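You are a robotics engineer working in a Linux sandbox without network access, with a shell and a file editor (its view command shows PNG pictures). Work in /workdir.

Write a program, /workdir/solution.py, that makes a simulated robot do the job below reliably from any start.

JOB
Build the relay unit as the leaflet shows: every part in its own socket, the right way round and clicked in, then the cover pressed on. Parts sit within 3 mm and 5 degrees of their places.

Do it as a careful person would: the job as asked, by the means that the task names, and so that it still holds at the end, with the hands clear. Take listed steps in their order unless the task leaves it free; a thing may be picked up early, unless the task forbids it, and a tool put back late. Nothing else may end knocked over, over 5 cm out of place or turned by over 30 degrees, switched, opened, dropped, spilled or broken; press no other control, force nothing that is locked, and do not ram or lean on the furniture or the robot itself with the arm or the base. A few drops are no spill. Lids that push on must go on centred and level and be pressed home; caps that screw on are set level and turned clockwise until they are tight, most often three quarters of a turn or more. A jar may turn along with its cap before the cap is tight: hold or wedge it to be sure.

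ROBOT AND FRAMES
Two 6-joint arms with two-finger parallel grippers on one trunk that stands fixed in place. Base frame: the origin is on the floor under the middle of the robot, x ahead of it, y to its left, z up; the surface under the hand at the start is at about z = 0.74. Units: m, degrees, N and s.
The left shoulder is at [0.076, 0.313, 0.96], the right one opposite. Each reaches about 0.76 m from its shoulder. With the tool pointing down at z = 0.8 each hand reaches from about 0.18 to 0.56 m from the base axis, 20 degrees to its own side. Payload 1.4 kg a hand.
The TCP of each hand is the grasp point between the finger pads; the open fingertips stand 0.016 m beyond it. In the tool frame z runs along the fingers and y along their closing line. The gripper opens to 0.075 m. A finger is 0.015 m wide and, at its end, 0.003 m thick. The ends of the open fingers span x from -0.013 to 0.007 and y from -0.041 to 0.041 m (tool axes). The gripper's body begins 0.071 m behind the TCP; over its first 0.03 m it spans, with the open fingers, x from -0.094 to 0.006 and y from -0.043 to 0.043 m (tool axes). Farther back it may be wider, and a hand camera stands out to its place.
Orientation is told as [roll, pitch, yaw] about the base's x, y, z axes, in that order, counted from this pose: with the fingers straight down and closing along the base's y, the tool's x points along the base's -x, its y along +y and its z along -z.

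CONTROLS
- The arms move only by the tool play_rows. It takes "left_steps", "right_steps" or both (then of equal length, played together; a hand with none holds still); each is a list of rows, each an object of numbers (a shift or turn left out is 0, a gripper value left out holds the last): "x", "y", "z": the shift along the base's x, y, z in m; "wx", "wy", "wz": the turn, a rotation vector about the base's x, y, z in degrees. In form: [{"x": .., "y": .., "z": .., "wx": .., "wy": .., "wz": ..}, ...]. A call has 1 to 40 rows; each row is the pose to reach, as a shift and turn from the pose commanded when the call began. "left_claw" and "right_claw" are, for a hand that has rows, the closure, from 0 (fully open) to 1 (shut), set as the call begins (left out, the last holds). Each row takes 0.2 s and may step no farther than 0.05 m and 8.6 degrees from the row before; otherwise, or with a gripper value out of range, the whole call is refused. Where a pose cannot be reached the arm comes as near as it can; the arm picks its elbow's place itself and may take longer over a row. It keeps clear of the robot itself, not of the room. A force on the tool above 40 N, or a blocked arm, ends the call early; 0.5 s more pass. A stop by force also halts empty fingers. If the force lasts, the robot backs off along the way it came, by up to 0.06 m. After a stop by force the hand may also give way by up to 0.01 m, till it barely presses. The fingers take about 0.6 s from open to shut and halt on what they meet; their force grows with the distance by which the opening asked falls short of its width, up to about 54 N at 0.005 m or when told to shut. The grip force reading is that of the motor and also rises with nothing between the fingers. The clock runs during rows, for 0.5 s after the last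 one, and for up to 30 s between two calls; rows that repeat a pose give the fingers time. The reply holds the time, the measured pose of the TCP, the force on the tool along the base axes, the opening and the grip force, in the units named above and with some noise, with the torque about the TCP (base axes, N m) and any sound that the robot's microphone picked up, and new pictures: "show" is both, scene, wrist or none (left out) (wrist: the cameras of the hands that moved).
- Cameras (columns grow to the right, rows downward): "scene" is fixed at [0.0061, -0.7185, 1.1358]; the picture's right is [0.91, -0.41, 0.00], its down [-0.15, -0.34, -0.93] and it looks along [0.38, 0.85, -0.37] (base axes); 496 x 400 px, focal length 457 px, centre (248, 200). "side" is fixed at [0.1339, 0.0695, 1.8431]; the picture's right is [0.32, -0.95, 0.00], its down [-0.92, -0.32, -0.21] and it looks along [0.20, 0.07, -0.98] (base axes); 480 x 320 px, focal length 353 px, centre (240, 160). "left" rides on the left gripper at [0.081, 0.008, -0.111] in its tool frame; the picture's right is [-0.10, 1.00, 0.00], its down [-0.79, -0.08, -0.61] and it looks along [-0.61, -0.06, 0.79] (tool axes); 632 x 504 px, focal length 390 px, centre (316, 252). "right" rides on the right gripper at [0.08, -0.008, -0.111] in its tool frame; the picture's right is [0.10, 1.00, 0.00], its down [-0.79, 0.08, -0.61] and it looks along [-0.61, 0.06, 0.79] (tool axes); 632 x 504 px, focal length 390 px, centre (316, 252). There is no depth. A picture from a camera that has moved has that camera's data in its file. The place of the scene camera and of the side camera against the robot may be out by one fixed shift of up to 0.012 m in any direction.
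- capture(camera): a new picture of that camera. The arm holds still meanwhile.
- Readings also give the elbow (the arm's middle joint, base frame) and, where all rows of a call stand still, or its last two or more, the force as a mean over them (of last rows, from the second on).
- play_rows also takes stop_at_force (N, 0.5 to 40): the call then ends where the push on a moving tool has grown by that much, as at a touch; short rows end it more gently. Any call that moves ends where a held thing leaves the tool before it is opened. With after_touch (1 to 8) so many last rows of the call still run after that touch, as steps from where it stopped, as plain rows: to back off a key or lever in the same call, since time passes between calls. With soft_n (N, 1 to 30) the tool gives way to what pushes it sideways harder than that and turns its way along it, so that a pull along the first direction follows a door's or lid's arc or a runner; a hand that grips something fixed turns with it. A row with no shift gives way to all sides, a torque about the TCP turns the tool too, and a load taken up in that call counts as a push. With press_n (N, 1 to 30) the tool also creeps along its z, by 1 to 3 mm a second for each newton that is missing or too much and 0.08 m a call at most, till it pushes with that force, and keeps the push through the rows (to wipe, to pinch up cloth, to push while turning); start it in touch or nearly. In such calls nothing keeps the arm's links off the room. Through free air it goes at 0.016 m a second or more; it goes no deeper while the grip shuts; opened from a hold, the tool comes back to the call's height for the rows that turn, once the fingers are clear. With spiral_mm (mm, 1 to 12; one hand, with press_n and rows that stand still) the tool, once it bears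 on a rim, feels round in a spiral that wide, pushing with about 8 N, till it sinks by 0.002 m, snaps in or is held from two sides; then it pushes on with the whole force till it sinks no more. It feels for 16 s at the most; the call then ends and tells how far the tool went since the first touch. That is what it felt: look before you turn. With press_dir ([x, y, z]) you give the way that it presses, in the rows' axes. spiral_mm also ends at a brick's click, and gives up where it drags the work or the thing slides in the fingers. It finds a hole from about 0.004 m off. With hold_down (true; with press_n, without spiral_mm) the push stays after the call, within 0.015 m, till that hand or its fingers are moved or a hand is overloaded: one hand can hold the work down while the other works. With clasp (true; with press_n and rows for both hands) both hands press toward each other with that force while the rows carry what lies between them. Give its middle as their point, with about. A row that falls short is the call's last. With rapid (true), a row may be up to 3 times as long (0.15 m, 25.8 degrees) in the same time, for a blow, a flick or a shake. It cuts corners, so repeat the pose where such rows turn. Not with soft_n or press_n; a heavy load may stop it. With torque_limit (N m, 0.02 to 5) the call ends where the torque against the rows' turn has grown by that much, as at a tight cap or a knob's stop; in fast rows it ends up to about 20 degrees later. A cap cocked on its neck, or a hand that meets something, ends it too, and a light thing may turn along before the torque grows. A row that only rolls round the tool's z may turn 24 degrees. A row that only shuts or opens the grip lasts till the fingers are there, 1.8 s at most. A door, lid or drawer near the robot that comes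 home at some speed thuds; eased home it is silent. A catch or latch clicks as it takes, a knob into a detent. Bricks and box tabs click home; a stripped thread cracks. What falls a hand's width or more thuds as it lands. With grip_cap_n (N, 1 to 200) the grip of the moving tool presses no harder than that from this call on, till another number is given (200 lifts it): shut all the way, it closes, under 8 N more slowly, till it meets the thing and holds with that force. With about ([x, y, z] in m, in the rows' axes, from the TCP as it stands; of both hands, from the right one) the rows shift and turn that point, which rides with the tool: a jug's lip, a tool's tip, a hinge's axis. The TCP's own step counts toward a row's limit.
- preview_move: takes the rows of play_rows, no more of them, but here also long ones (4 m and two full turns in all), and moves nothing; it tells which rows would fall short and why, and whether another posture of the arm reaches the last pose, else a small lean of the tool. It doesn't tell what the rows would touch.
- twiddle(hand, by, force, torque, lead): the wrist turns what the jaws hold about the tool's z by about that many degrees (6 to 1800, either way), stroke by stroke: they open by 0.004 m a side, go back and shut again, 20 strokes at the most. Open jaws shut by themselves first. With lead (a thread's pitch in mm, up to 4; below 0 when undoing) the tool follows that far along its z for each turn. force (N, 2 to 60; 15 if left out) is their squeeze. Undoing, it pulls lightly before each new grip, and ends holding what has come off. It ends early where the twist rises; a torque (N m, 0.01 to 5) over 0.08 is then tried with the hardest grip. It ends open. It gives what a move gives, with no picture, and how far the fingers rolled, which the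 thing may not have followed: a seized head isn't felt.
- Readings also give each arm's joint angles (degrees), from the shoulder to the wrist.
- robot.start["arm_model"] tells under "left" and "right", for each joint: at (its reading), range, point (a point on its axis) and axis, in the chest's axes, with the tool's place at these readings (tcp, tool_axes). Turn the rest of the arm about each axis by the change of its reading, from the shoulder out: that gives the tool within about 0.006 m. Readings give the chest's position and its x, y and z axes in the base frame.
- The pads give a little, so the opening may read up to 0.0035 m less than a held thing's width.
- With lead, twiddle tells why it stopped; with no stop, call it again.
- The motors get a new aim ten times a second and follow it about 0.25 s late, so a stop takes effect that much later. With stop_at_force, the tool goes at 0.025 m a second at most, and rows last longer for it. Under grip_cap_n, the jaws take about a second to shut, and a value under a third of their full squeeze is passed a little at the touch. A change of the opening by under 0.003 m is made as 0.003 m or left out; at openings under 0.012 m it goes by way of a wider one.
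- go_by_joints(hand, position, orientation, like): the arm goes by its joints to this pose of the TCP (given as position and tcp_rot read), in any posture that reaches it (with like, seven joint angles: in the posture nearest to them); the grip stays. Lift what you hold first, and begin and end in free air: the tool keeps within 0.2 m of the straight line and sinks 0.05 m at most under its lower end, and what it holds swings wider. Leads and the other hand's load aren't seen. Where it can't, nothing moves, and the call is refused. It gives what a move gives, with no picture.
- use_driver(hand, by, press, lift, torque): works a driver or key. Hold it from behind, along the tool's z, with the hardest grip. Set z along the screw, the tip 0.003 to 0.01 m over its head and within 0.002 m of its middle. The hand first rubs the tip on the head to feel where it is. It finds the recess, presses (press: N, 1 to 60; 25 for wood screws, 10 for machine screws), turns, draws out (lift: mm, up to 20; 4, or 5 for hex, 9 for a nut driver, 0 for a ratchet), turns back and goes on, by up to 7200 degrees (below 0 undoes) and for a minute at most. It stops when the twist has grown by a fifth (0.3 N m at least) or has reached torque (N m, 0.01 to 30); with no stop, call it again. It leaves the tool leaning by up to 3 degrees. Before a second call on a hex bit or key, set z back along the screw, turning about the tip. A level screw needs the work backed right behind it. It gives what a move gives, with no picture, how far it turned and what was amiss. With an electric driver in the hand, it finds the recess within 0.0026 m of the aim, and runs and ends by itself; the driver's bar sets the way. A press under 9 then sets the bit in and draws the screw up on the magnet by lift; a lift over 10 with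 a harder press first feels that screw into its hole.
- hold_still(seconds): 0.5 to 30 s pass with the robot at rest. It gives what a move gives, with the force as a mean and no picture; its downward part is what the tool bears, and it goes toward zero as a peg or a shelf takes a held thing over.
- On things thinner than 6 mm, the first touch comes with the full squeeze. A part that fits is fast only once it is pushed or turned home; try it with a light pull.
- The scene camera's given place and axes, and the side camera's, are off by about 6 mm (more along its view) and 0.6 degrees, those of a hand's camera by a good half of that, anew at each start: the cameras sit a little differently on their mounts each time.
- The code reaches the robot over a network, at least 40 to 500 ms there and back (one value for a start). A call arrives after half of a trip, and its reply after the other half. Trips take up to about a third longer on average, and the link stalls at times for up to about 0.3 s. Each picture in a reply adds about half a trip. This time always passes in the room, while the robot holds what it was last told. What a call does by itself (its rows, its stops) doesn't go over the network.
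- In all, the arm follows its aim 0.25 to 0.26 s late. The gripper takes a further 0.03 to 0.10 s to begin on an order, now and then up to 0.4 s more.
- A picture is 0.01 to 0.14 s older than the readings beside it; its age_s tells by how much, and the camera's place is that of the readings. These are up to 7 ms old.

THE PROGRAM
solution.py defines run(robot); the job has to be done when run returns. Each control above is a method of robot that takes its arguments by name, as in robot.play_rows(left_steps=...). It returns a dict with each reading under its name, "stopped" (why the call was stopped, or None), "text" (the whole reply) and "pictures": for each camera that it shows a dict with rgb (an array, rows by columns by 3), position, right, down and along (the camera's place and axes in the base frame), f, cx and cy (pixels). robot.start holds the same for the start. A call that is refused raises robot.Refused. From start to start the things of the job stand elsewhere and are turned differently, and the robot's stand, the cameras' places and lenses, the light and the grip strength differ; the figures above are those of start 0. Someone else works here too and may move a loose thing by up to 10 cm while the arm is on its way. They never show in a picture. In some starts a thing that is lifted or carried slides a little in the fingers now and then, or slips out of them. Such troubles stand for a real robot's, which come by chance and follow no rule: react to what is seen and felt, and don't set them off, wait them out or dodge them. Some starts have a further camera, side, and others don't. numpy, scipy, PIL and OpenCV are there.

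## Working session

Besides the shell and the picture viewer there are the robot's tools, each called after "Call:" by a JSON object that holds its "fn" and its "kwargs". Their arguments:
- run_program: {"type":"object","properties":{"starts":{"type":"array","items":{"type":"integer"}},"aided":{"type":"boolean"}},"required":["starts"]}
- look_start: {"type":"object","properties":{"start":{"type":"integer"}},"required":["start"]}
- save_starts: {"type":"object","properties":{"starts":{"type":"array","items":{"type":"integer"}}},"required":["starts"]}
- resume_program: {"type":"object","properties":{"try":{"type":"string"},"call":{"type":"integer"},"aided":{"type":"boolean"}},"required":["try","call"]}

Start 0 reads:
clock: 0.0
left_position: [0.2413, 0.4845, 1.0015]
left_tcp_rot: [0.7, 0.0, -0.1]
left_contact_force: [-0.3, -0.3, -0.3]
left_ft_torque: [0.05, 0.01, 0.02]
left_opening: 0.075
left_finger_force: 0.0
left_joint angles: [-39.0, 3.8, 0.0, 95.7, 79.9, 90.5, -39.1]
left_elbow: [0.0889, 0.3241, 1.2228]
right_position: [0.2669, -0.0564, 0.9645]
right_tcp_rot: [-0.2, 0.1, 0.1]
right_contact_force: [0.3, 0.9, -0.4]
right_ft_torque: [-0.01, -0.02, 0.03]
right_opening: 0.075
right_finger_force: 0.0
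right_joint angles: [44.2, 17.2, 0.0, 88.2, 74.7, 90.0, 44.1]
right_elbow: [0.13, -0.2311, 1.212]
chest position: [-0.0001, -0.0001, 0.96]
chest axes: [[1.0, 0.0, 0.0], [0.0, 1.0, 0.0], [0.0, 0.0, 1.0]]
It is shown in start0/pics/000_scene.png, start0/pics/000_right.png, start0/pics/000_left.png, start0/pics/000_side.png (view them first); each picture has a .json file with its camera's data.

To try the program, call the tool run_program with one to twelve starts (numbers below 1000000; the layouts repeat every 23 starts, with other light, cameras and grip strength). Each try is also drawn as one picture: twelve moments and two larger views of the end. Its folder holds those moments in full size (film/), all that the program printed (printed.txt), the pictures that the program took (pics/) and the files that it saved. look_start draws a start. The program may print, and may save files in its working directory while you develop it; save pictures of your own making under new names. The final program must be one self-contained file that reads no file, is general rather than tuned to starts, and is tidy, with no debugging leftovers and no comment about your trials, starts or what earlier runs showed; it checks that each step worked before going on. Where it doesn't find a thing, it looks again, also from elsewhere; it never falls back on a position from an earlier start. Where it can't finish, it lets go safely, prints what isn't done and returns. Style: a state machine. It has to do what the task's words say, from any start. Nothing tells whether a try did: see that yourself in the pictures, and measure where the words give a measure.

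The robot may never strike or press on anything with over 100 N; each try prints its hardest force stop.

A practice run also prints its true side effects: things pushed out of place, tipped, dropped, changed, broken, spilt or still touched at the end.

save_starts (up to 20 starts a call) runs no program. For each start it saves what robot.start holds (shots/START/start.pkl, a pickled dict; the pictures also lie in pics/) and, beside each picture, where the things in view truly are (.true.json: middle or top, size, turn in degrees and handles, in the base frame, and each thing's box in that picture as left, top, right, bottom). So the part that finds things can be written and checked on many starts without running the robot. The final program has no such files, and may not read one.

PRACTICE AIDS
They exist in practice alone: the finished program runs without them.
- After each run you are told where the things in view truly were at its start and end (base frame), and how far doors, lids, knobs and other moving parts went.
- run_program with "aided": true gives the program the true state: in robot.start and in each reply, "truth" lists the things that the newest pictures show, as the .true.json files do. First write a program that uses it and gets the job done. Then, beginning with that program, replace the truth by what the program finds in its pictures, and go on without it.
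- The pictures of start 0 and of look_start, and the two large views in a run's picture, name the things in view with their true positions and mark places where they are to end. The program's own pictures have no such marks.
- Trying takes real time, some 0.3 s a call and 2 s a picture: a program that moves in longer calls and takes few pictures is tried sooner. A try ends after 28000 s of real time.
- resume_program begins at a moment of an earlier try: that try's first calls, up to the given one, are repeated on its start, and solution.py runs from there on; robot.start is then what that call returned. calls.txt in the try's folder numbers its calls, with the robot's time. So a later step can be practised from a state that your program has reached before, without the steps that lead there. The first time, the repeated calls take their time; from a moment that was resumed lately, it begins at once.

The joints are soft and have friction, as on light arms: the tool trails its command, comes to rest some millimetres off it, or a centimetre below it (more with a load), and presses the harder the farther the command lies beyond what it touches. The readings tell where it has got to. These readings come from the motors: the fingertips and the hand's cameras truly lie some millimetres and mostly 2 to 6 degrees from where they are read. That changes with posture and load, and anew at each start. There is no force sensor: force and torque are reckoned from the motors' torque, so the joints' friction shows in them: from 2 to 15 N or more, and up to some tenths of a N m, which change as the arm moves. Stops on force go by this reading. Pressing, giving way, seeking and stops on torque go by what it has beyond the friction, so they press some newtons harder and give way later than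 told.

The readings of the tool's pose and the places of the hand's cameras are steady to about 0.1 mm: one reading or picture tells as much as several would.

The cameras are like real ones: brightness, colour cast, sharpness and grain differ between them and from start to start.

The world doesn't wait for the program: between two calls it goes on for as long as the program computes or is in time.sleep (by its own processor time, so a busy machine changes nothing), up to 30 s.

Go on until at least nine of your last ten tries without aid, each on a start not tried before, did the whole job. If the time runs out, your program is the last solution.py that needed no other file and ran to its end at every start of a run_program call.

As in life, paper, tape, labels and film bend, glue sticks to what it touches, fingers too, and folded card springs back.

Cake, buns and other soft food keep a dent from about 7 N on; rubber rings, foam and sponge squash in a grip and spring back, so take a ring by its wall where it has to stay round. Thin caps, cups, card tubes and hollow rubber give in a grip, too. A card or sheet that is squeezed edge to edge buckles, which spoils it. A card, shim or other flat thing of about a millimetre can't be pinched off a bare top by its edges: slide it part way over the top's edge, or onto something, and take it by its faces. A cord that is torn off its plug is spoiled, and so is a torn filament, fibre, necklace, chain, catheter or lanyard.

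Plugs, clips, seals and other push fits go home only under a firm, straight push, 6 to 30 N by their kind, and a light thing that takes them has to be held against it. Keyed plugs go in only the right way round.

```bash
cd /workdir; ls -laR . | head -60; nproc; free -g; python3 -V; pip list 2>/dev/null
```

```text
.:
total 16
drwxr-xr-x  4 agent agent 4096 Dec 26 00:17 .
drwxr-xr-x 22 root  root  4096 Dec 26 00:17 ..
drwxr-xr-x  2 agent agent 4096 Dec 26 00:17 pics
drwxr-xr-x  3 agent agent 4096 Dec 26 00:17 start0

./pics:
total 8
drwxr-xr-x 2 agent agent 4096 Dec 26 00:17 .
drwxr-xr-x 4 agent agent 4096 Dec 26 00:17 ..

./start0:
total 12
drwxr-xr-x 3 agent agent 4096 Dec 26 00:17 .
drwxr-xr-x 4 agent agent 4096 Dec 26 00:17 ..
drwxr-xr-x 2 agent agent 4096 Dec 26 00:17 pics

./start0/pics:
total 1380
drwxr-xr-x 2 agent agent   4096 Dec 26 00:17 .
drwxr-xr-x 3 agent agent   4096 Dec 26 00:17 ..
-rw-r--r-- 1 agent agent    197 Jan  1  1970 000_left.json
-rw-r--r-- 1 agent agent 406866 Jan  1  1970 000_left.png
-rw-r--r-- 1 agent agent    199 Jan  1  1970 000_right.json
-rw-r--r-- 1 agent agent 403673 Jan  1  1970 000_right.png
-rw-r--r-- 1 agent agent    198 Jan  1  1970 000_scene.json
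-rw-r--r-- 1 agent agent 333407 Jan  1  1970 000_scene.png
-rw-r--r-- 1 agent agent    196 Jan  1  1970 000_side.json
-rw-r--r-- 1 agent agent 237487 Jan  1  1970 000_side.png
2
               total        used        free      shared  buff/cache   available
Mem:               3           0           3           0           0           3
Swap:              0           0           0
Python 3.13.15
```

View /workdir/start0/pics/000_scene.png

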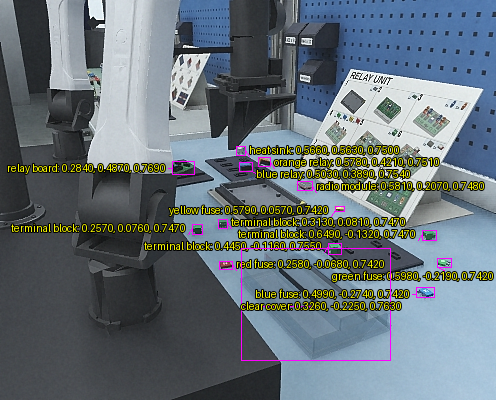

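View /workdir/start0/pics/000_right.png

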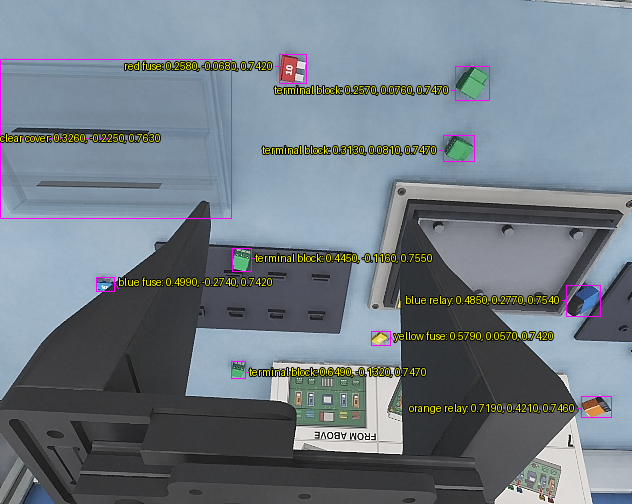

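View /workdir/start0/pics/000_left.png

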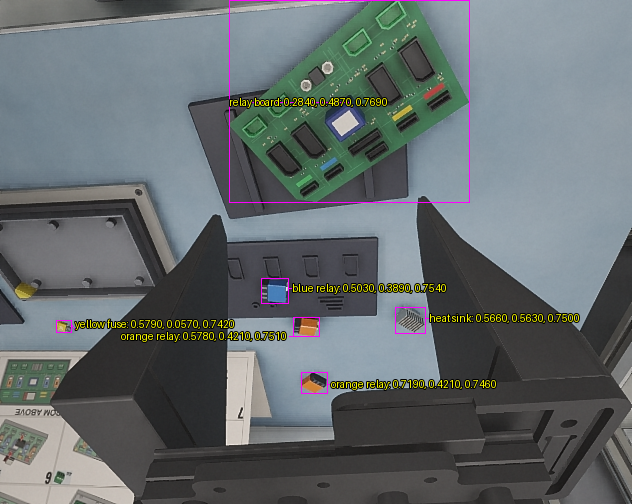

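View /workdir/start0/pics/000_side.png

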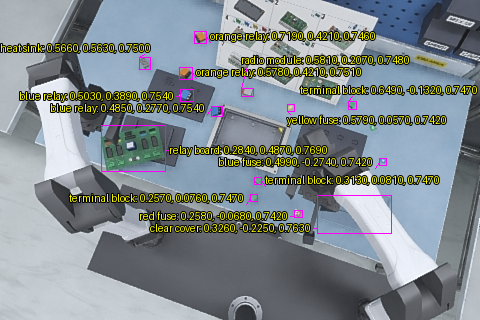

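Call:
{"fn": "save_starts", "kwargs": {"starts": [0,1,2,3,4,5,6,7,8,9,10,11,12,13,14,15,16,17,18,19]}}

```text
shots/0: start.pkl, pics/000_scene.true.json, pics/000_right.true.json, pics/000_left.true.json, pics/000_side.true.json
shots/1: start.pkl, pics/000_scene.true.json, pics/000_right.true.json, pics/000_left.true.json, pics/000_side.true.json
shots/2: start.pkl, pics/000_scene.true.json, pics/000_right.true.json, pics/000_left.true.json, pics/000_side.true.json
shots/3: start.pkl, pics/000_scene.true.json, pics/000_right.true.json, pics/000_left.true.json, pics/000_side.true.json
shots/4: start.pkl, pics/000_scene.true.json, pics/000_right.true.json, pics/000_left.true.json, pics/000_side.true.json
shots/5: start.pkl, pics/000_scene.true.json, pics/000_right.true.json, pics/000_left.true.json, pics/000_side.true.json
shots/6: start.pkl, pics/000_scene.true.json, pics/000_right.true.json, pics/000_left.true.json, pics/000_side.true.json
shots/7: start.pkl, pics/000_scene.true.json, pics/000_right.true.json, pics/000_left.true.json, pics/000_side.true.json
shots/8: start.pkl, pics/000_scene.true.json, pics/000_right.true.json, pics/000_left.true.json, pics/000_side.true.json
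shots/9: start.pkl, pics/000_scene.true.json, pics/000_right.true.json, pics/000_left.true.json, pics/000_side.true.json
shots/10: start.pkl, pics/000_scene.true.json, pics/000_right.true.json, pics/000_left.true.json, pics/000_side.true.json
shots/11: start.pkl, pics/000_scene.true.json, pics/000_right.true.json, pics/000_left.true.json, pics/000_side.true.json
shots/12: start.pkl, pics/000_scene.true.json, pics/000_right.true.json, pics/000_left.true.json, pics/000_side.true.json
shots/13: start.pkl, pics/000_scene.true.json, pics/000_right.true.json, pics/000_left.true.json, pics/000_side.true.json
shots/14: start.pkl, pics/000_scene.true.json, pics/000_right.true.json, pics/000_left.true.json, pics/000_side.true.json
shots/15: start.pkl, pics/000_scene.true.json, pics/000_right.true.json, pics/000_left.true.json, pics/000_side.true.json
shots/16: start.pkl, pics/000_scene.true.json, pics/000_right.true.json, pics/000_left.true.json, pics/000_side.true.json
shots/17: start.pkl, pics/000_scene.true.json, pics/000_right.true.json, pics/000_left.true.json, pics/000_side.true.json
shots/18: start.pkl, pics/000_scene.true.json, pics/000_right.true.json, pics/000_left.true.json, pics/000_side.true.json
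shots/19: start.pkl, pics/000_scene.true.json, pics/000_right.true.json, pics/000_left.true.json, pics/000_side.true.json
```

```bash
cd /workdir; cat start0/pics/*.json; python3 -c "
import numpy, scipy, cv2, PIL; print(numpy.__version__, scipy.__version__, cv2.__version__, PIL.__version__)
import pkgutil; print([m.name for m in pkgutil.iter_modules() if 'site-packages' in str(m.module_finder.path)])"; which gcc g++ cc clang; df -h /workdir /tmp; lscpu | head -30
```

```text
{"position": [0.1605, 0.4916, 1.1126], "right": [0.1003, 0.9948, 0.0131], "down": [0.7868, -0.0873, 0.6109], "along": [0.609, -0.051, -0.7916], "f": 389.6, "cx": 316.0, "cy": 252.0, "age_s": 0.041}{"position": [0.1858, -0.0638, 1.0746], "right": [-0.0975, 0.9953, -0.0021], "down": [0.7885, 0.0785, 0.6101], "along": [0.6074, 0.0577, -0.7923], "f": 389.6, "cx": 316.0, "cy": 252.0, "age_s": 0.05}{"position": [0.0061, -0.7185, 1.1358], "right": [0.912, -0.4101, 0.0], "down": [-0.1525, -0.3391, -0.9283], "along": [0.3807, 0.8466, -0.3718], "f": 456.6, "cx": 248.0, "cy": 200.0, "age_s": 0.093}{"position": [0.1339, 0.0695, 1.8431], "right": [0.324, -0.9461, 0.0], "down": [-0.9245, -0.3166, -0.2124], "along": [0.201, 0.0688, -0.9772], "f": 352.8, "cx": 240.0, "cy": 160.0, "age_s": 0.048}2.3.5 1.16.1 4.12.0 12.3.0
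['OpenGL', 'PIL', 'absl', 'etils', 'fsspec', 'glfw', 'importlib_resources', 'mujoco', 'numpy', 'scipy', 'typing_extensions', 'zipp']
Filesystem      Size  Used Avail Use% Mounted on
/dev/vda        252G  1.4G   80G   2% /
/dev/vda        252G  1.4G   80G   2% /which: no gcc in (/usr/local/sbin:/usr/local/bin:/usr/sbin:/usr/bin:/sbin:/bin)
which: no g++ in (/usr/local/sbin:/usr/local/bin:/usr/sbin:/usr/bin:/sbin:/bin)
which: no cc in (/usr/local/sbin:/usr/local/bin:/usr/sbin:/usr/bin:/sbin:/bin)
which: no clang in (/usr/local/sbin:/usr/local/bin:/usr/sbin:/usr/bin:/sbin:/bin)
bash: lscpu: command not found
```

```bash
cd /workdir; ls -R shots/0; cat shots/0/pics/000_side.true.json; echo; python3 -c "
import pickle
s=pickle.load(open('shots/0/start.pkl','rb'))
for k,v in s.items():
    if k=='pictures':
        for c,p in v.items(): print(c,{a:(b.shape if a=='rgb' else b) for a,b in p.items()})
    else: print(k,':',v)
"
```

```text
shots/0:
pics
start.pkl

shots/0/pics:
000_left.json
000_left.png
000_left.true.json
000_right.json
000_right.png
000_right.true.json
000_scene.json
000_scene.png
000_scene.true.json
000_side.json
000_side.png
000_side.true.json
{"time_s": 0.0, "things": [{"name": "relay board", "centre": [0.284, 0.487, 0.769], "size": [0.184, 0.114, 0.026], "yaw": -57.0, "tilt": 0, "foot_top_z": [0.756, 0.782], "box": [101, 125, 165, 171]}, {"name": "orange relay", "centre": [0.719, 0.421, 0.746], "size": [0.013, 0.029, 0.031], "yaw": 136.0, "tilt": 90, "foot_top_z": [0.74, 0.753], "box": [194, 31, 206, 43]}, {"name": "red fuse", "centre": [0.258, -0.068, 0.742], "size": [0.019, 0.005, 0.019], "yaw": -7.0, "tilt": 90, "foot_top_z": [0.74, 0.745], "box": [294, 210, 302, 217]}, {"name": "terminal block", "centre": [0.257, 0.076, 0.747], "size": [0.016, 0.014,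 0.019], "yaw": 67.0, "tilt": 90, "foot_top_z": [0.74, 0.754], "box": [250, 194, 257, 201]}, {"name": "blue relay", "centre": [0.503, 0.389, 0.754], "size": [0.013, 0.029, 0.031], "yaw": -98.0, "tilt": 90, "foot_top_z": [0.748, 0.761], "box": [180, 89, 193, 101]}, {"name": "yellow fuse", "centre": [0.579, 0.057, 0.742], "size": [0.019, 0.005, 0.019], "yaw": -33.0, "tilt": 90, "foot_top_z": [0.74, 0.745], "box": [287, 104, 294, 111]}, {"name": "terminal block", "centre": [0.313, 0.081, 0.747], "size": [0.016, 0.014, 0.019], "yaw": -20.0, "tilt": 90, "foot_top_z": [0.74, 0.754], "box": [254, 177, 261, 184]}, {"name": "blue relay", "centre": [0.485, 0.277, 0.754], "size": [0.013, 0.029, 0.031], "yaw": 90.0, "tilt": 112, "foot_top_z": [0.74, 0.768], "box": [211, 106, 222, 116]}, {"name": "blue fuse", "centre": [0.499, -0.274, 0.742], "size": [0.019, 0.005, 0.019], "yaw": 88.0, "tilt": 90, "foot_top_z": [0.74, 0.745], "box": [379, 158, 386, 165]}, {"name": "terminal block", "centre": [0.649, -0.132, 0.747], "size": [0.016, 0.014, 0.019], "yaw": -105.0, "tilt": 90, "foot_top_z": [0.74, 0.754], "box": [348, 101, 356, 109]}, {"name": "orange relay", "centre": [0.578, 0.421, 0.751], "size": [0.013, 0.029, 0.031], "yaw": -9.0, "tilt": 91, "foot_top_z": [0.74, 0.761], "box": [179, 67, 192, 79]}, {"name": "green fuse", "centre": [0.598, -0.219, 0.742], "size": [0.019, 0.005, 0.019], "yaw": -145.0, "tilt": 90, "foot_top_z": [0.74, 0.745]}, {"name": "terminal block", "centre": [0.445, -0.116, 0.755], "size": [0.016, 0.014, 0.019], "yaw": -105.0, "tilt": 90, "foot_top_z": [0.748, 0.762]}, {"name": "radio module", "centre": [0.581, 0.207, 0.748], "size": [0.036, 0.022, 0.015], "yaw": 94.0, "tilt": 0, "foot_top_z": [0.74, 0.755], "box": [241, 88, 253, 96]}, {"name": "heat sink", "centre":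 [0.566, 0.563, 0.75], "size": [0.032, 0.02, 0.02], "yaw": 51.0, "tilt": 0, "foot_top_z": [0.74, 0.76], "box": [139, 57, 150, 69]}, {"name": "clear cover", "centre": [0.326, -0.225, 0.763], "size": [0.198, 0.128, 0.046], "yaw": 92.0, "tilt": 0, "foot_top_z": [0.74, 0.786], "box": [317, 195, 391, 233]}]}
stopped : None
text : clock: 0.0
left_position: [0.2413, 0.4845, 1.0015]
left_tcp_rot: [0.7, 0.0, -0.1]
left_contact_force: [-0.3, -0.3, -0.3]
left_ft_torque: [0.05, 0.01, 0.02]
left_opening: 0.075
left_finger_force: 0.0
left_joint angles: [-39.0, 3.8, 0.0, 95.7, 79.9, 90.5, -39.1]
left_elbow: [0.0889, 0.3241, 1.2228]
right_position: [0.2669, -0.0564, 0.9645]
right_tcp_rot: [-0.2, 0.1, 0.1]
right_contact_force: [0.3, 0.9, -0.4]
right_ft_torque: [-0.01, -0.02, 0.03]
right_opening: 0.075
right_finger_force: 0.0
right_joint angles: [44.2, 17.2, 0.0, 88.2, 74.7, 90.0, 44.1]
right_elbow: [0.13, -0.2311, 1.212]
chest position: [-0.0001, -0.0001, 0.96]
chest axes: [[1.0, 0.0, 0.0], [0.0, 1.0, 0.0], [0.0, 0.0, 1.0]]
clock : 0.0
left_position : [0.2413, 0.4845, 1.0015]
left_tcp_rot : [0.7, 0.0, -0.1]
left_contact_force : [-0.3, -0.3, -0.3]
left_ft_torque : [0.05, 0.01, 0.02]
left_opening : 0.075
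left_finger_force : 0.0
left_joint angles : [-39.0, 3.8, 0.0, 95.7, 79.9, 90.5, -39.1]
left_elbow : [0.0889, 0.3241, 1.2228]
right_position : [0.2669, -0.0564, 0.9645]
right_tcp_rot : [-0.2, 0.1, 0.1]
right_contact_force : [0.3, 0.9, -0.4]
right_ft_torque : [-0.01, -0.02, 0.03]
right_opening : 0.075
right_finger_force : 0.0
right_joint angles : [44.2, 17.2, 0.0, 88.2, 74.7, 90.0, 44.1]
right_elbow : [0.13, -0.2311, 1.212]
chest position : [-0.0001, -0.0001, 0.96]
chest axes : [[1.0, 0.0, 0.0], [0.0, 1.0, 0.0], [0.0, 0.0, 1.0]]
scene {'position': array([ 0.0061, -0.7185,  1.1358]), 'right': array([ 0.912 , -0.4101,  0.    ]), 'down': array([-0.1525, -0.3391, -0.9283]), 'along': array([ 0.3807,  0.8466, -0.3718]), 'f': 456.6, 'cx': 248.0, 'cy': 200.0, 'age_s': 0.093, 'rgb': (400, 496, 3)}
right {'position': array([ 0.1858, -0.0638,  1.0746]), 'right': array([-0.0975,  0.9953, -0.0021]), 'down': array([0.7885, 0.0785, 0.6101]), 'along': array([ 0.6074,  0.0577, -0.7923]), 'f': 389.6, 'cx': 316.0, 'cy': 252.0, 'age_s': 0.05, 'rgb': (504, 632, 3)}
left {'position': array([0.1605, 0.4916, 1.1126]), 'right': array([0.1003, 0.9948, 0.0131]), 'down': array([ 0.7868, -0.0873,  0.6109]), 'along': array([ 0.609 , -0.051 , -0.7916]), 'f': 389.6, 'cx': 316.0, 'cy': 252.0, 'age_s': 0.041, 'rgb': (504, 632, 3)}
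side {'position': array([0.1339, 0.0695, 1.8431]), 'right': array([ 0.324 , -0.9461,  0.    ]), 'down': array([-0.9245, -0.3166, -0.2124]), 'along': array([ 0.201 ,  0.0688, -0.9772]), 'f': 352.8, 'cx': 240.0, 'cy': 160.0, 'age_s': 0.048, 'rgb': (320, 480, 3)}
arm_model : {'left': {'at': [-39.0, 3.82, 0.0, 95.75, 79.95, 90.54, -39.08], 'range': [[-148.0, 173.0], [-88.0, 118.0], [0.0, 0.0], [2.0, 175.0], [-88.0, 88.0], [2.0, 178.0], [-118.0, 118.0]], 'point': [[0.06, 0.3, -0.0409], [0.0756, 0.3126, 0.0], [0.0756, 0.3126, 0.0], [0.0892, 0.3236, 0.2634], [0.2847, 0.482, 0.2818], [0.3159, 0.5072, 0.2082], [0.2852, 0.4828, 0.1726]], 'axis': [[0.0, 0.0, -1.0], [-0.6294, 0.7771, 0.0], [0.0, 0.0, 0.0], [-0.6294, 0.7771, 0.0], [-0.6294, 0.7771, 0.0], [0.7771, 0.6293, 0.0084], [-0.0006, -0.0127, 0.9999]], 'slides': [False, False, False, False, False, False, False], 'tcp': [0.2413, 0.4845, 0.0415], 'tool_axes': [[-1.0, 0.0013, -0.0006], [0.0013, 0.9999, 0.0127], [0.0006, 0.0127, -0.9999]]}, 'right': {'at': [44.19, 17.25, 0.0, 88.2, 74.74, 90.04, 44.08], 'range': [[-148.0, 173.0], [-88.0, 118.0], [0.0, 0.0], [2.0, 175.0], [-88.0, 88.0], [2.0, 178.0], [-118.0, 118.0]], 'point': [[0.06, -0.3, -0.0409], [0.0743, -0.286, 0.0], [0.0743, -0.286, 0.0], [0.1305, -0.2315, 0.2521], [0.3112, -0.0557, 0.2447], [0.3394, -0.0284, 0.1706], [0.311, -0.056, 0.1354]], 'axis': [[0.0, 0.0, 1.0], [-0.697, 0.7171, 0.0], [0.0, 0.0, 0.0], [-0.697, 0.7171, 0.0], [-0.697, 0.7171, 0.0], [-0.7171, -0.697, 0.0034], [-0.0019, -0.0028, -1.0]], 'slides': [False, False, False, False, False, False, False], 'tcp': [0.2668, -0.0565, 0.0045], 'tool_axes': [[-1.0, -0.0018, 0.0019], [-0.0018, 1.0, -0.0028], [-0.0019, -0.0028, -1.0]]}}
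```

Call:
{"fn": "save_starts", "kwargs": {"starts": [20,21,22,23,24,25,26,27,28,29,30,31,32,33,34,35,36,37,38,39]}}

```text
shots/20: start.pkl, pics/000_scene.true.json, pics/000_right.true.json, pics/000_left.true.json, pics/000_side.true.json
shots/21: start.pkl, pics/000_scene.true.json, pics/000_right.true.json, pics/000_left.true.json, pics/000_side.true.json
shots/22: start.pkl, pics/000_scene.true.json, pics/000_right.true.json, pics/000_left.true.json, pics/000_side.true.json
shots/23: start.pkl, pics/000_scene.true.json, pics/000_right.true.json, pics/000_left.true.json, pics/000_side.true.json
shots/24: start.pkl, pics/000_scene.true.json, pics/000_right.true.json, pics/000_left.true.json, pics/000_side.true.json
shots/25: start.pkl, pics/000_scene.true.json, pics/000_right.true.json, pics/000_left.true.json, pics/000_side.true.json
shots/26: start.pkl, pics/000_scene.true.json, pics/000_right.true.json, pics/000_left.true.json, pics/000_side.true.json
shots/27: start.pkl, pics/000_scene.true.json, pics/000_right.true.json, pics/000_left.true.json, pics/000_side.true.json
shots/28: start.pkl, pics/000_scene.true.json, pics/000_right.true.json, pics/000_left.true.json, pics/000_side.true.json
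shots/29: start.pkl, pics/000_scene.true.json, pics/000_right.true.json, pics/000_left.true.json, pics/000_side.true.json
shots/30: start.pkl, pics/000_scene.true.json, pics/000_right.true.json, pics/000_left.true.json, pics/000_side.true.json
shots/31: start.pkl, pics/000_scene.true.json, pics/000_right.true.json, pics/000_left.true.json, pics/000_side.true.json
shots/32: start.pkl, pics/000_scene.true.json, pics/000_right.true.json, pics/000_left.true.json, pics/000_side.true.json
shots/33: start.pkl, pics/000_scene.true.json, pics/000_right.true.json, pics/000_left.true.json, pics/000_side.true.json
shots/34: start.pkl, pics/000_scene.true.json, pics/000_right.true.json, pics/000_left.true.json, pics/000_side.true.json
shots/35: start.pkl, pics/000_scene.true.json, pics/000_right.true.json, pics/000_left.true.json, pics/000_side.true.json
shots/36: start.pkl, pics/000_scene.true.json, pics/000_right.true.json, pics/000_left.true.json, pics/000_side.true.json
shots/37: start.pkl, pics/000_scene.true.json, pics/000_right.true.json, pics/000_left.true.json, pics/000_side.true.json
shots/38: start.pkl, pics/000_scene.true.json, pics/000_right.true.json, pics/000_left.true.json, pics/000_side.true.json
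shots/39: start.pkl, pics/000_scene.true.json, pics/000_right.true.json, pics/000_left.true.json, pics/000_side.true.json
```

```bash
cd /workdir; mkdir -p tools view; cat > tools/listing.py <<'E'
import json,glob,pickle,sys
def things(s):
    T={}
    for f in sorted(glob.glob(f'/workdir/shots/{s}/pics/*.true.json')):
        for t in json.load(open(f))['things']:
            T[(t['name'],tuple(t['centre']))]=t
    return [T[k] for k in sorted(T)]
if __name__=='__main__':
  for s in map(int,sys.argv[1:]):
    st=pickle.load(open(f'/workdir/shots/{s}/start.pkl','rb'))
    print('== start',s,list(st['pictures']),st['left_position'],st['right_position'],st['chest position'],st['chest axes'][0])
    for t in things(s):
        print('  %-16s'%t['name'],t['centre'],t['size'],t['yaw'],t['tilt'],t['foot_top_z'],{k:v for k,v in t.items() if k not in('name','centre','size','yaw','tilt','foot_top_z','box')} or '')
E
python3 tools/listing.py 0 1 2 3 4 5 23 24
```

```text
== start 0 ['scene', 'right', 'left', 'side'] [0.2413, 0.4845, 1.0015] [0.2669, -0.0564, 0.9645] [-0.0001, -0.0001, 0.96] [1.0, 0.0, 0.0]
  blue fuse        [0.499, -0.274, 0.742] [0.019, 0.005, 0.019] 88.0 90 [0.74, 0.745] 
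  blue relay       [0.485, 0.277, 0.754] [0.013, 0.029, 0.031] 90.0 112 [0.74, 0.768] 
  blue relay       [0.503, 0.389, 0.754] [0.013, 0.029, 0.031] -98.0 90 [0.748, 0.761] 
  clear cover      [0.326, -0.225, 0.763] [0.198, 0.128, 0.046] 92.0 0 [0.74, 0.786] 
  green fuse       [0.598, -0.219, 0.742] [0.019, 0.005, 0.019] -145.0 90 [0.74, 0.745] 
  heat sink        [0.566, 0.563, 0.75] [0.032, 0.02, 0.02] 51.0 0 [0.74, 0.76] 
  orange relay     [0.578, 0.421, 0.751] [0.013, 0.029, 0.031] -9.0 91 [0.74, 0.761] 
  orange relay     [0.719, 0.421, 0.746] [0.013, 0.029, 0.031] 136.0 90 [0.74, 0.753] 
  radio module     [0.581, 0.207, 0.748] [0.036, 0.022, 0.015] 94.0 0 [0.74, 0.755] 
  red fuse         [0.258, -0.068, 0.742] [0.019, 0.005, 0.019] -7.0 90 [0.74, 0.745] 
  relay board      [0.284, 0.487, 0.769] [0.184, 0.114, 0.026] -57.0 0 [0.756, 0.782] 
  terminal block   [0.257, 0.076, 0.747] [0.016, 0.014, 0.019] 67.0 90 [0.74, 0.754] 
  terminal block   [0.313, 0.081, 0.747] [0.016, 0.014, 0.019] -20.0 90 [0.74, 0.754] 
  terminal block   [0.445, -0.116, 0.755] [0.016, 0.014, 0.019] -105.0 90 [0.748, 0.762] 
  terminal block   [0.649, -0.132, 0.747] [0.016, 0.014, 0.019] -105.0 90 [0.74, 0.754] 
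  yellow fuse      [0.579, 0.057, 0.742] [0.019, 0.005, 0.019] -33.0 90 [0.74, 0.745] 
== start 1 ['scene', 'right', 'left', 'side'] [0.3009, 0.396, 0.9625] [0.2953, -0.2614, 1.0336] [0.0001, 0.0, 0.9601] [1.0, 0.0, 0.0]
  blue fuse        [0.476, -0.154, 0.747] [0.019, 0.005, 0.019] 52.0 75 [0.738, 0.756] 
  blue relay       [0.498, 0.286, 0.763] [0.013, 0.029, 0.031] -94.0 0 [0.748, 0.779] 
  blue relay       [0.536, 0.236, 0.754] [0.013, 0.029, 0.031] 93.0 90 [0.748, 0.761] 
  clear cover      [0.304, -0.269, 0.763] [0.198, 0.128, 0.046] -115.0 0 [0.74, 0.786] 
  green fuse       [0.572, 0.055, 0.742] [0.019, 0.005, 0.019] -80.0 90 [0.74, 0.745] 
  heat sink        [0.57, 0.156, 0.75] [0.032, 0.02, 0.02] 109.0 0 [0.74, 0.76] 
  orange relay     [0.404, 0.448, 0.746] [0.013, 0.029, 0.031] 36.0 90 [0.74, 0.753] 
  orange relay     [0.501, 0.334, 0.763] [0.013, 0.029, 0.031] -94.0 0 [0.748, 0.779] 
  radio module     [0.57, 0.32, 0.756] [0.036, 0.022, 0.015] 79.0 0 [0.748, 0.763] 
  red fuse         [0.582, -0.049, 0.742] [0.019, 0.005, 0.019] -61.0 90 [0.74, 0.745] 
  relay board      [0.343, 0.224, 0.769] [0.184, 0.114, 0.026] -97.0 0 [0.756, 0.782] 
  terminal block   [0.329, -0.071, 0.748] [0.016, 0.014, 0.019] 83.0 90 [0.74, 0.756] 
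  terminal block   [0.433, -0.249, 0.755] [0.016, 0.014, 0.019] -74.0 90 [0.748, 0.762] 
  terminal block   [0.573, -0.317, 0.747] [0.016, 0.014, 0.019] -44.0 90 [0.74, 0.754] 
  terminal block   [0.577, -0.273, 0.748] [0.016, 0.014, 0.019] -138.0 90 [0.74, 0.756] 
  yellow fuse      [0.489, -0.355, 0.75] [0.019, 0.005, 0.019] -113.0 90 [0.748, 0.753] 
== start 2 ['scene', 'right', 'left', 'side'] [0.2837, 0.1758, 1.0234] [0.2606, -0.0782, 1.0013] [-0.0001, 0.0001, 0.9598] [1.0, 0.0, 0.0]
  blue fuse        [0.687, -0.121, 0.742] [0.019, 0.005, 0.019] 172.0 90 [0.74, 0.745] 
  blue relay       [0.524, 0.305, 0.754] [0.013, 0.029, 0.031] -138.0 90 [0.748, 0.761] 
  blue relay       [0.651, 0.423, 0.746] [0.013, 0.029, 0.031] 74.0 90 [0.74, 0.753] 
  clear cover      [0.304, -0.095, 0.763] [0.198, 0.128, 0.046] -67.0 0 [0.74, 0.786] 
  green fuse       [0.329, 0.166, 0.742] [0.019, 0.005, 0.019] 46.0 90 [0.74, 0.745] 
  heat sink        [0.233, 0.288, 0.75] [0.032, 0.02, 0.02] 165.0 0 [0.74, 0.76] 
  orange relay     [0.437, 0.457, 0.754] [0.013, 0.029, 0.031] 169.0 90 [0.748, 0.761] 
  orange relay     [0.518, 0.523, 0.751] [0.013, 0.029, 0.031] 92.0 105 [0.74, 0.763] 
  radio module     [0.534, 0.425, 0.756] [0.036, 0.022, 0.015] 0.0 0 [0.748, 0.763] 
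  red fuse         [0.567, 0.082, 0.742] [0.019, 0.005, 0.019] 32.0 90 [0.74, 0.745] 
  relay board      [0.333, 0.42, 0.769] [0.184, 0.114, 0.026] -90.0 0 [0.756, 0.782] 
  terminal block   [0.5, -0.023, 0.755] [0.016, 0.014, 0.019] -83.0 90 [0.748, 0.762] 
  terminal block   [0.541, -0.211, 0.755] [0.016, 0.014, 0.019] -113.0 90 [0.748, 0.762] 
  terminal block   [0.6, 0.009, 0.747] [0.016, 0.014, 0.019] -125.0 90 [0.74, 0.754] 
  terminal block   [0.652, -0.08, 0.747] [0.016, 0.014, 0.019] 103.0 90 [0.74, 0.754] 
  yellow fuse      [0.366, -0.273, 0.742] [0.019, 0.005, 0.019] 170.0 90 [0.74, 0.745] 
== start 3 ['scene', 'right', 'left', 'side'] [0.3056, 0.132, 0.9651] [0.271, -0.4481, 0.9934] [-0.0, 0.0001, 0.9601] [1.0, 0.0, 0.0]
  blue fuse        [0.511, -0.243, 0.75] [0.019, 0.005, 0.019] -66.0 90 [0.748, 0.753] 
  blue relay       [0.493, 0.288, 0.754] [0.013, 0.029, 0.031] -35.0 90 [0.748, 0.761] 
  blue relay       [0.514, 0.346, 0.754] [0.013, 0.029, 0.031] -177.0 90 [0.748, 0.761] 
  clear cover      [0.327, -0.183, 0.763] [0.198, 0.128, 0.046] 114.0 0 [0.74, 0.786] 
  green fuse       [0.654, -0.181, 0.742] [0.019, 0.005, 0.019] -144.0 90 [0.74, 0.745] 
  heat sink        [0.483, 0.496, 0.754] [0.032, 0.02, 0.02] 107.0 20 [0.739, 0.769] 
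  orange relay     [0.416, 0.473, 0.753] [0.013, 0.029, 0.031] -173.0 89 [0.74, 0.767] 
  orange relay     [0.428, 0.419, 0.754] [0.013, 0.029, 0.031] 174.0 90 [0.748, 0.761] 
  radio module     [0.555, 0.433, 0.756] [0.036, 0.022, 0.015] -11.0 0 [0.748, 0.763] 
  red fuse         [0.349, -0.029, 0.747] [0.019, 0.005, 0.019] 48.0 90 [0.74, 0.754] 
  relay board      [0.265, 0.336, 0.769] [0.184, 0.114, 0.026] 94.0 0 [0.756, 0.782] 
  terminal block   [0.313, 0.174, 0.747] [0.016, 0.014, 0.019] -17.0 90 [0.74, 0.754] 
  terminal block   [0.463, -0.058, 0.747] [0.016, 0.014, 0.019] -170.0 90 [0.74, 0.754] 
  terminal block   [0.576, 0.062, 0.747] [0.016, 0.014, 0.019] 124.0 90 [0.74, 0.754] 
  terminal block   [0.627, -0.233, 0.747] [0.016, 0.014, 0.019] -22.0 90 [0.74, 0.754] 
  yellow fuse      [0.553, -0.3, 0.75] [0.019, 0.005, 0.019] 126.0 90 [0.748, 0.753] 
== start 4 ['scene', 'right', 'left', 'side'] [0.2932, 0.4138, 0.9621] [0.3406, -0.1997, 0.9643] [0.0001, -0.0002, 0.96] [1.0, 0.0, 0.0]
  blue fuse        [0.597, -0.165, 0.75] [0.019, 0.005, 0.019] -116.0 90 [0.748, 0.753] 
  blue relay       [0.49, 0.2, 0.763] [0.013, 0.029, 0.031] -92.0 0 [0.748, 0.779] 
  blue relay       [0.53, 0.217, 0.754] [0.013, 0.029, 0.031] -45.0 90 [0.748, 0.761] 
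  clear cover      [0.339, -0.297, 0.763] [0.198, 0.128, 0.046] -86.0 0 [0.74, 0.786] 
  green fuse       [0.766, -0.232, 0.742] [0.019, 0.005, 0.019] -88.0 90 [0.74, 0.745] 
  heat sink        [0.451, 0.139, 0.75] [0.032, 0.02, 0.02] 175.0 90 [0.74, 0.76] 
  orange relay     [0.541, 0.41, 0.746] [0.013, 0.029, 0.031] 64.0 90 [0.74, 0.753] 
  orange relay     [0.661, 0.353, 0.746] [0.013, 0.029, 0.031] -144.0 90 [0.74, 0.753] 
  radio module     [0.602, 0.216, 0.751] [0.036, 0.022, 0.015] -69.0 97 [0.739, 0.763] 
  red fuse         [0.529, -0.237, 0.75] [0.019, 0.005, 0.019] 171.0 90 [0.748, 0.753] 
  relay board      [0.362, 0.248, 0.767] [0.184, 0.114, 0.026] 170.0 5 [0.748, 0.786] 
  terminal block   [0.446, -0.27, 0.747] [0.016, 0.014, 0.019] -106.0 90 [0.74, 0.754] 
  terminal block   [0.545, -0.307, 0.755] [0.016, 0.014, 0.019] -78.0 90 [0.748, 0.762] 
  terminal block   [0.605, 0.134, 0.747] [0.016, 0.014, 0.019] 2.0 90 [0.74, 0.754] 
  terminal block   [0.721, -0.311, 0.747] [0.016, 0.014, 0.019] -144.0 90 [0.74, 0.754] 
  yellow fuse      [0.385, -0.126, 0.742] [0.019, 0.005, 0.019] 104.0 90 [0.74, 0.745] 
== start 5 ['scene', 'right', 'left', 'side'] [0.2964, 0.4084, 0.9619] [0.3319, -0.2136, 0.9645] [0.0001, -0.0, 0.96] [1.0, 0.0, 0.0]
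  blue fuse        [0.538, -0.348, 0.75] [0.019, 0.005, 0.019] 85.0 90 [0.748, 0.753] 
  blue relay       [0.461, 0.207, 0.752] [0.013, 0.029, 0.031] 175.0 98 [0.74, 0.764] 
  blue relay       [0.538, 0.109, 0.751] [0.013, 0.029, 0.031] -88.0 92 [0.74, 0.763] 
  clear cover      [0.359, -0.432, 0.763] [0.198, 0.128, 0.046] 0.0 0 [0.74, 0.786] 
  green fuse       [0.611, -0.488, 0.742] [0.019, 0.005, 0.019] -154.0 90 [0.74, 0.745] 
  heat sink        [0.664, 0.252, 0.75] [0.032, 0.02, 0.02] -99.0 0 [0.74, 0.76] 
  orange relay     [0.484, 0.343, 0.752] [0.013, 0.029, 0.031] 85.0 97 [0.74, 0.765] 
  orange relay     [0.51, 0.252, 0.763] [0.013, 0.029, 0.031] -94.0 0 [0.748, 0.779] 
  radio module     [0.581, 0.135, 0.756] [0.036, 0.022, 0.015] -100.0 0 [0.748, 0.763] 
  red fuse         [0.351, -0.159, 0.742] [0.019, 0.005, 0.019] 127.0 90 [0.74, 0.745] 
  relay board      [0.335, 0.208, 0.769] [0.184, 0.114, 0.026] -74.0 0 [0.756, 0.782] 
  terminal block   [0.426, -0.194, 0.747] [0.016, 0.014, 0.019] -21.0 90 [0.74, 0.754] 
  terminal block   [0.601, -0.092, 0.747] [0.016, 0.014, 0.019] -107.0 90 [0.74, 0.754] 
  terminal block   [0.638, -0.063, 0.747] [0.016, 0.014, 0.019] -30.0 90 [0.74, 0.754] 
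  terminal block   [0.713, -0.294, 0.747] [0.016, 0.014, 0.019] 102.0 90 [0.74, 0.754] 
  yellow fuse      [0.306, -0.144, 0.742] [0.019, 0.005, 0.019] -47.0 90 [0.74, 0.745] 
== start 23 ['scene', 'right', 'left', 'side'] [0.3613, 0.2272, 0.9645] [0.2661, -0.0603, 0.9901] [0.0, 0.0002, 0.9602] [1.0, 0.0, 0.0]
  blue fuse        [0.499, -0.274, 0.742] [0.019, 0.005, 0.019] 88.0 90 [0.74, 0.745] 
  blue relay       [0.485, 0.277, 0.754] [0.013, 0.029, 0.031] 90.0 112 [0.74, 0.768] 
  blue relay       [0.503, 0.389, 0.754] [0.013, 0.029, 0.031] -98.0 90 [0.748, 0.761] 
  clear cover      [0.326, -0.225, 0.763] [0.198, 0.128, 0.046] 92.0 0 [0.74, 0.786] 
  green fuse       [0.598, -0.219, 0.742] [0.019, 0.005, 0.019] -145.0 90 [0.74, 0.745] 
  heat sink        [0.566, 0.563, 0.75] [0.032, 0.02, 0.02] 51.0 0 [0.74, 0.76] 
  orange relay     [0.578, 0.421, 0.751] [0.013, 0.029, 0.031] -9.0 91 [0.74, 0.761] 
  orange relay     [0.719, 0.421, 0.746] [0.013, 0.029, 0.031] 136.0 90 [0.74, 0.753] 
  radio module     [0.581, 0.207, 0.748] [0.036, 0.022, 0.015] 94.0 0 [0.74, 0.755] 
  red fuse         [0.258, -0.068, 0.742] [0.019, 0.005, 0.019] -7.0 90 [0.74, 0.745] 
  relay board      [0.284, 0.487, 0.769] [0.184, 0.114, 0.026] -57.0 0 [0.756, 0.782] 
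  terminal block   [0.257, 0.076, 0.747] [0.016, 0.014, 0.019] 67.0 90 [0.74, 0.754] 
  terminal block   [0.313, 0.081, 0.747] [0.016, 0.014, 0.019] -20.0 90 [0.74, 0.754] 
  terminal block   [0.445, -0.116, 0.755] [0.016, 0.014, 0.019] -105.0 90 [0.748, 0.762] 
  terminal block   [0.649, -0.132, 0.747] [0.016, 0.014, 0.019] -105.0 90 [0.74, 0.754] 
  yellow fuse      [0.579, 0.057, 0.742] [0.019, 0.005, 0.019] -33.0 90 [0.74, 0.745] 
== start 24 ['scene', 'right', 'left', 'side'] [0.3014, 0.3962, 0.9889] [0.2983, -0.2584, 0.9648] [-0.0002, -0.0001, 0.9599] [1.0, 0.0, 0.0]
  blue fuse        [0.476, -0.154, 0.747] [0.019, 0.005, 0.019] 52.0 75 [0.738, 0.756] 
  blue relay       [0.498, 0.286, 0.763] [0.013, 0.029, 0.031] -94.0 0 [0.748, 0.779] 
  blue relay       [0.536, 0.236, 0.754] [0.013, 0.029, 0.031] 93.0 90 [0.748, 0.761] 
  clear cover      [0.304, -0.269, 0.763] [0.198, 0.128, 0.046] -115.0 0 [0.74, 0.786] 
  green fuse       [0.572, 0.055, 0.742] [0.019, 0.005, 0.019] -80.0 90 [0.74, 0.745] 
  heat sink        [0.57, 0.156, 0.75] [0.032, 0.02, 0.02] 109.0 0 [0.74, 0.76] 
  orange relay     [0.404, 0.448, 0.746] [0.013, 0.029, 0.031] 36.0 90 [0.74, 0.753] 
  orange relay     [0.501, 0.334, 0.763] [0.013, 0.029, 0.031] -94.0 0 [0.748, 0.779] 
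  radio module     [0.57, 0.32, 0.756] [0.036, 0.022, 0.015] 79.0 0 [0.748, 0.763] 
  red fuse         [0.582, -0.049, 0.742] [0.019, 0.005, 0.019] -61.0 90 [0.74, 0.745] 
  relay board      [0.343, 0.224, 0.769] [0.184, 0.114, 0.026] -97.0 0 [0.756, 0.782] 
  terminal block   [0.329, -0.071, 0.748] [0.016, 0.014, 0.019] 83.0 90 [0.74, 0.756] 
  terminal block   [0.433, -0.249, 0.755] [0.016, 0.014, 0.019] -74.0 90 [0.748, 0.762] 
  terminal block   [0.573, -0.317, 0.747] [0.016, 0.014, 0.019] -44.0 90 [0.74, 0.754] 
  terminal block   [0.577, -0.273, 0.748] [0.016, 0.014, 0.019] -138.0 90 [0.74, 0.756] 
  yellow fuse      [0.489, -0.355, 0.75] [0.019, 0.005, 0.019] -113.0 90 [0.748, 0.753] 
```

```bash
cd /workdir; python3 -c "
from PIL import Image
im=Image.open('shots/0/pics/000_scene.png').crop((300,50,496,230)).resize((1176,1080),Image.LANCZOS); im.save('view/a.png')
ims=[Image.open(f'shots/{s}/pics/000_side.png') for s in range(12)]
W=Image.new('RGB',(480*4,320*3))
for i,m in enumerate(ims): W.paste(m,(i%4*480,i//4*320))
W.save('view/b.png')
"
```

```text
(no output)
```

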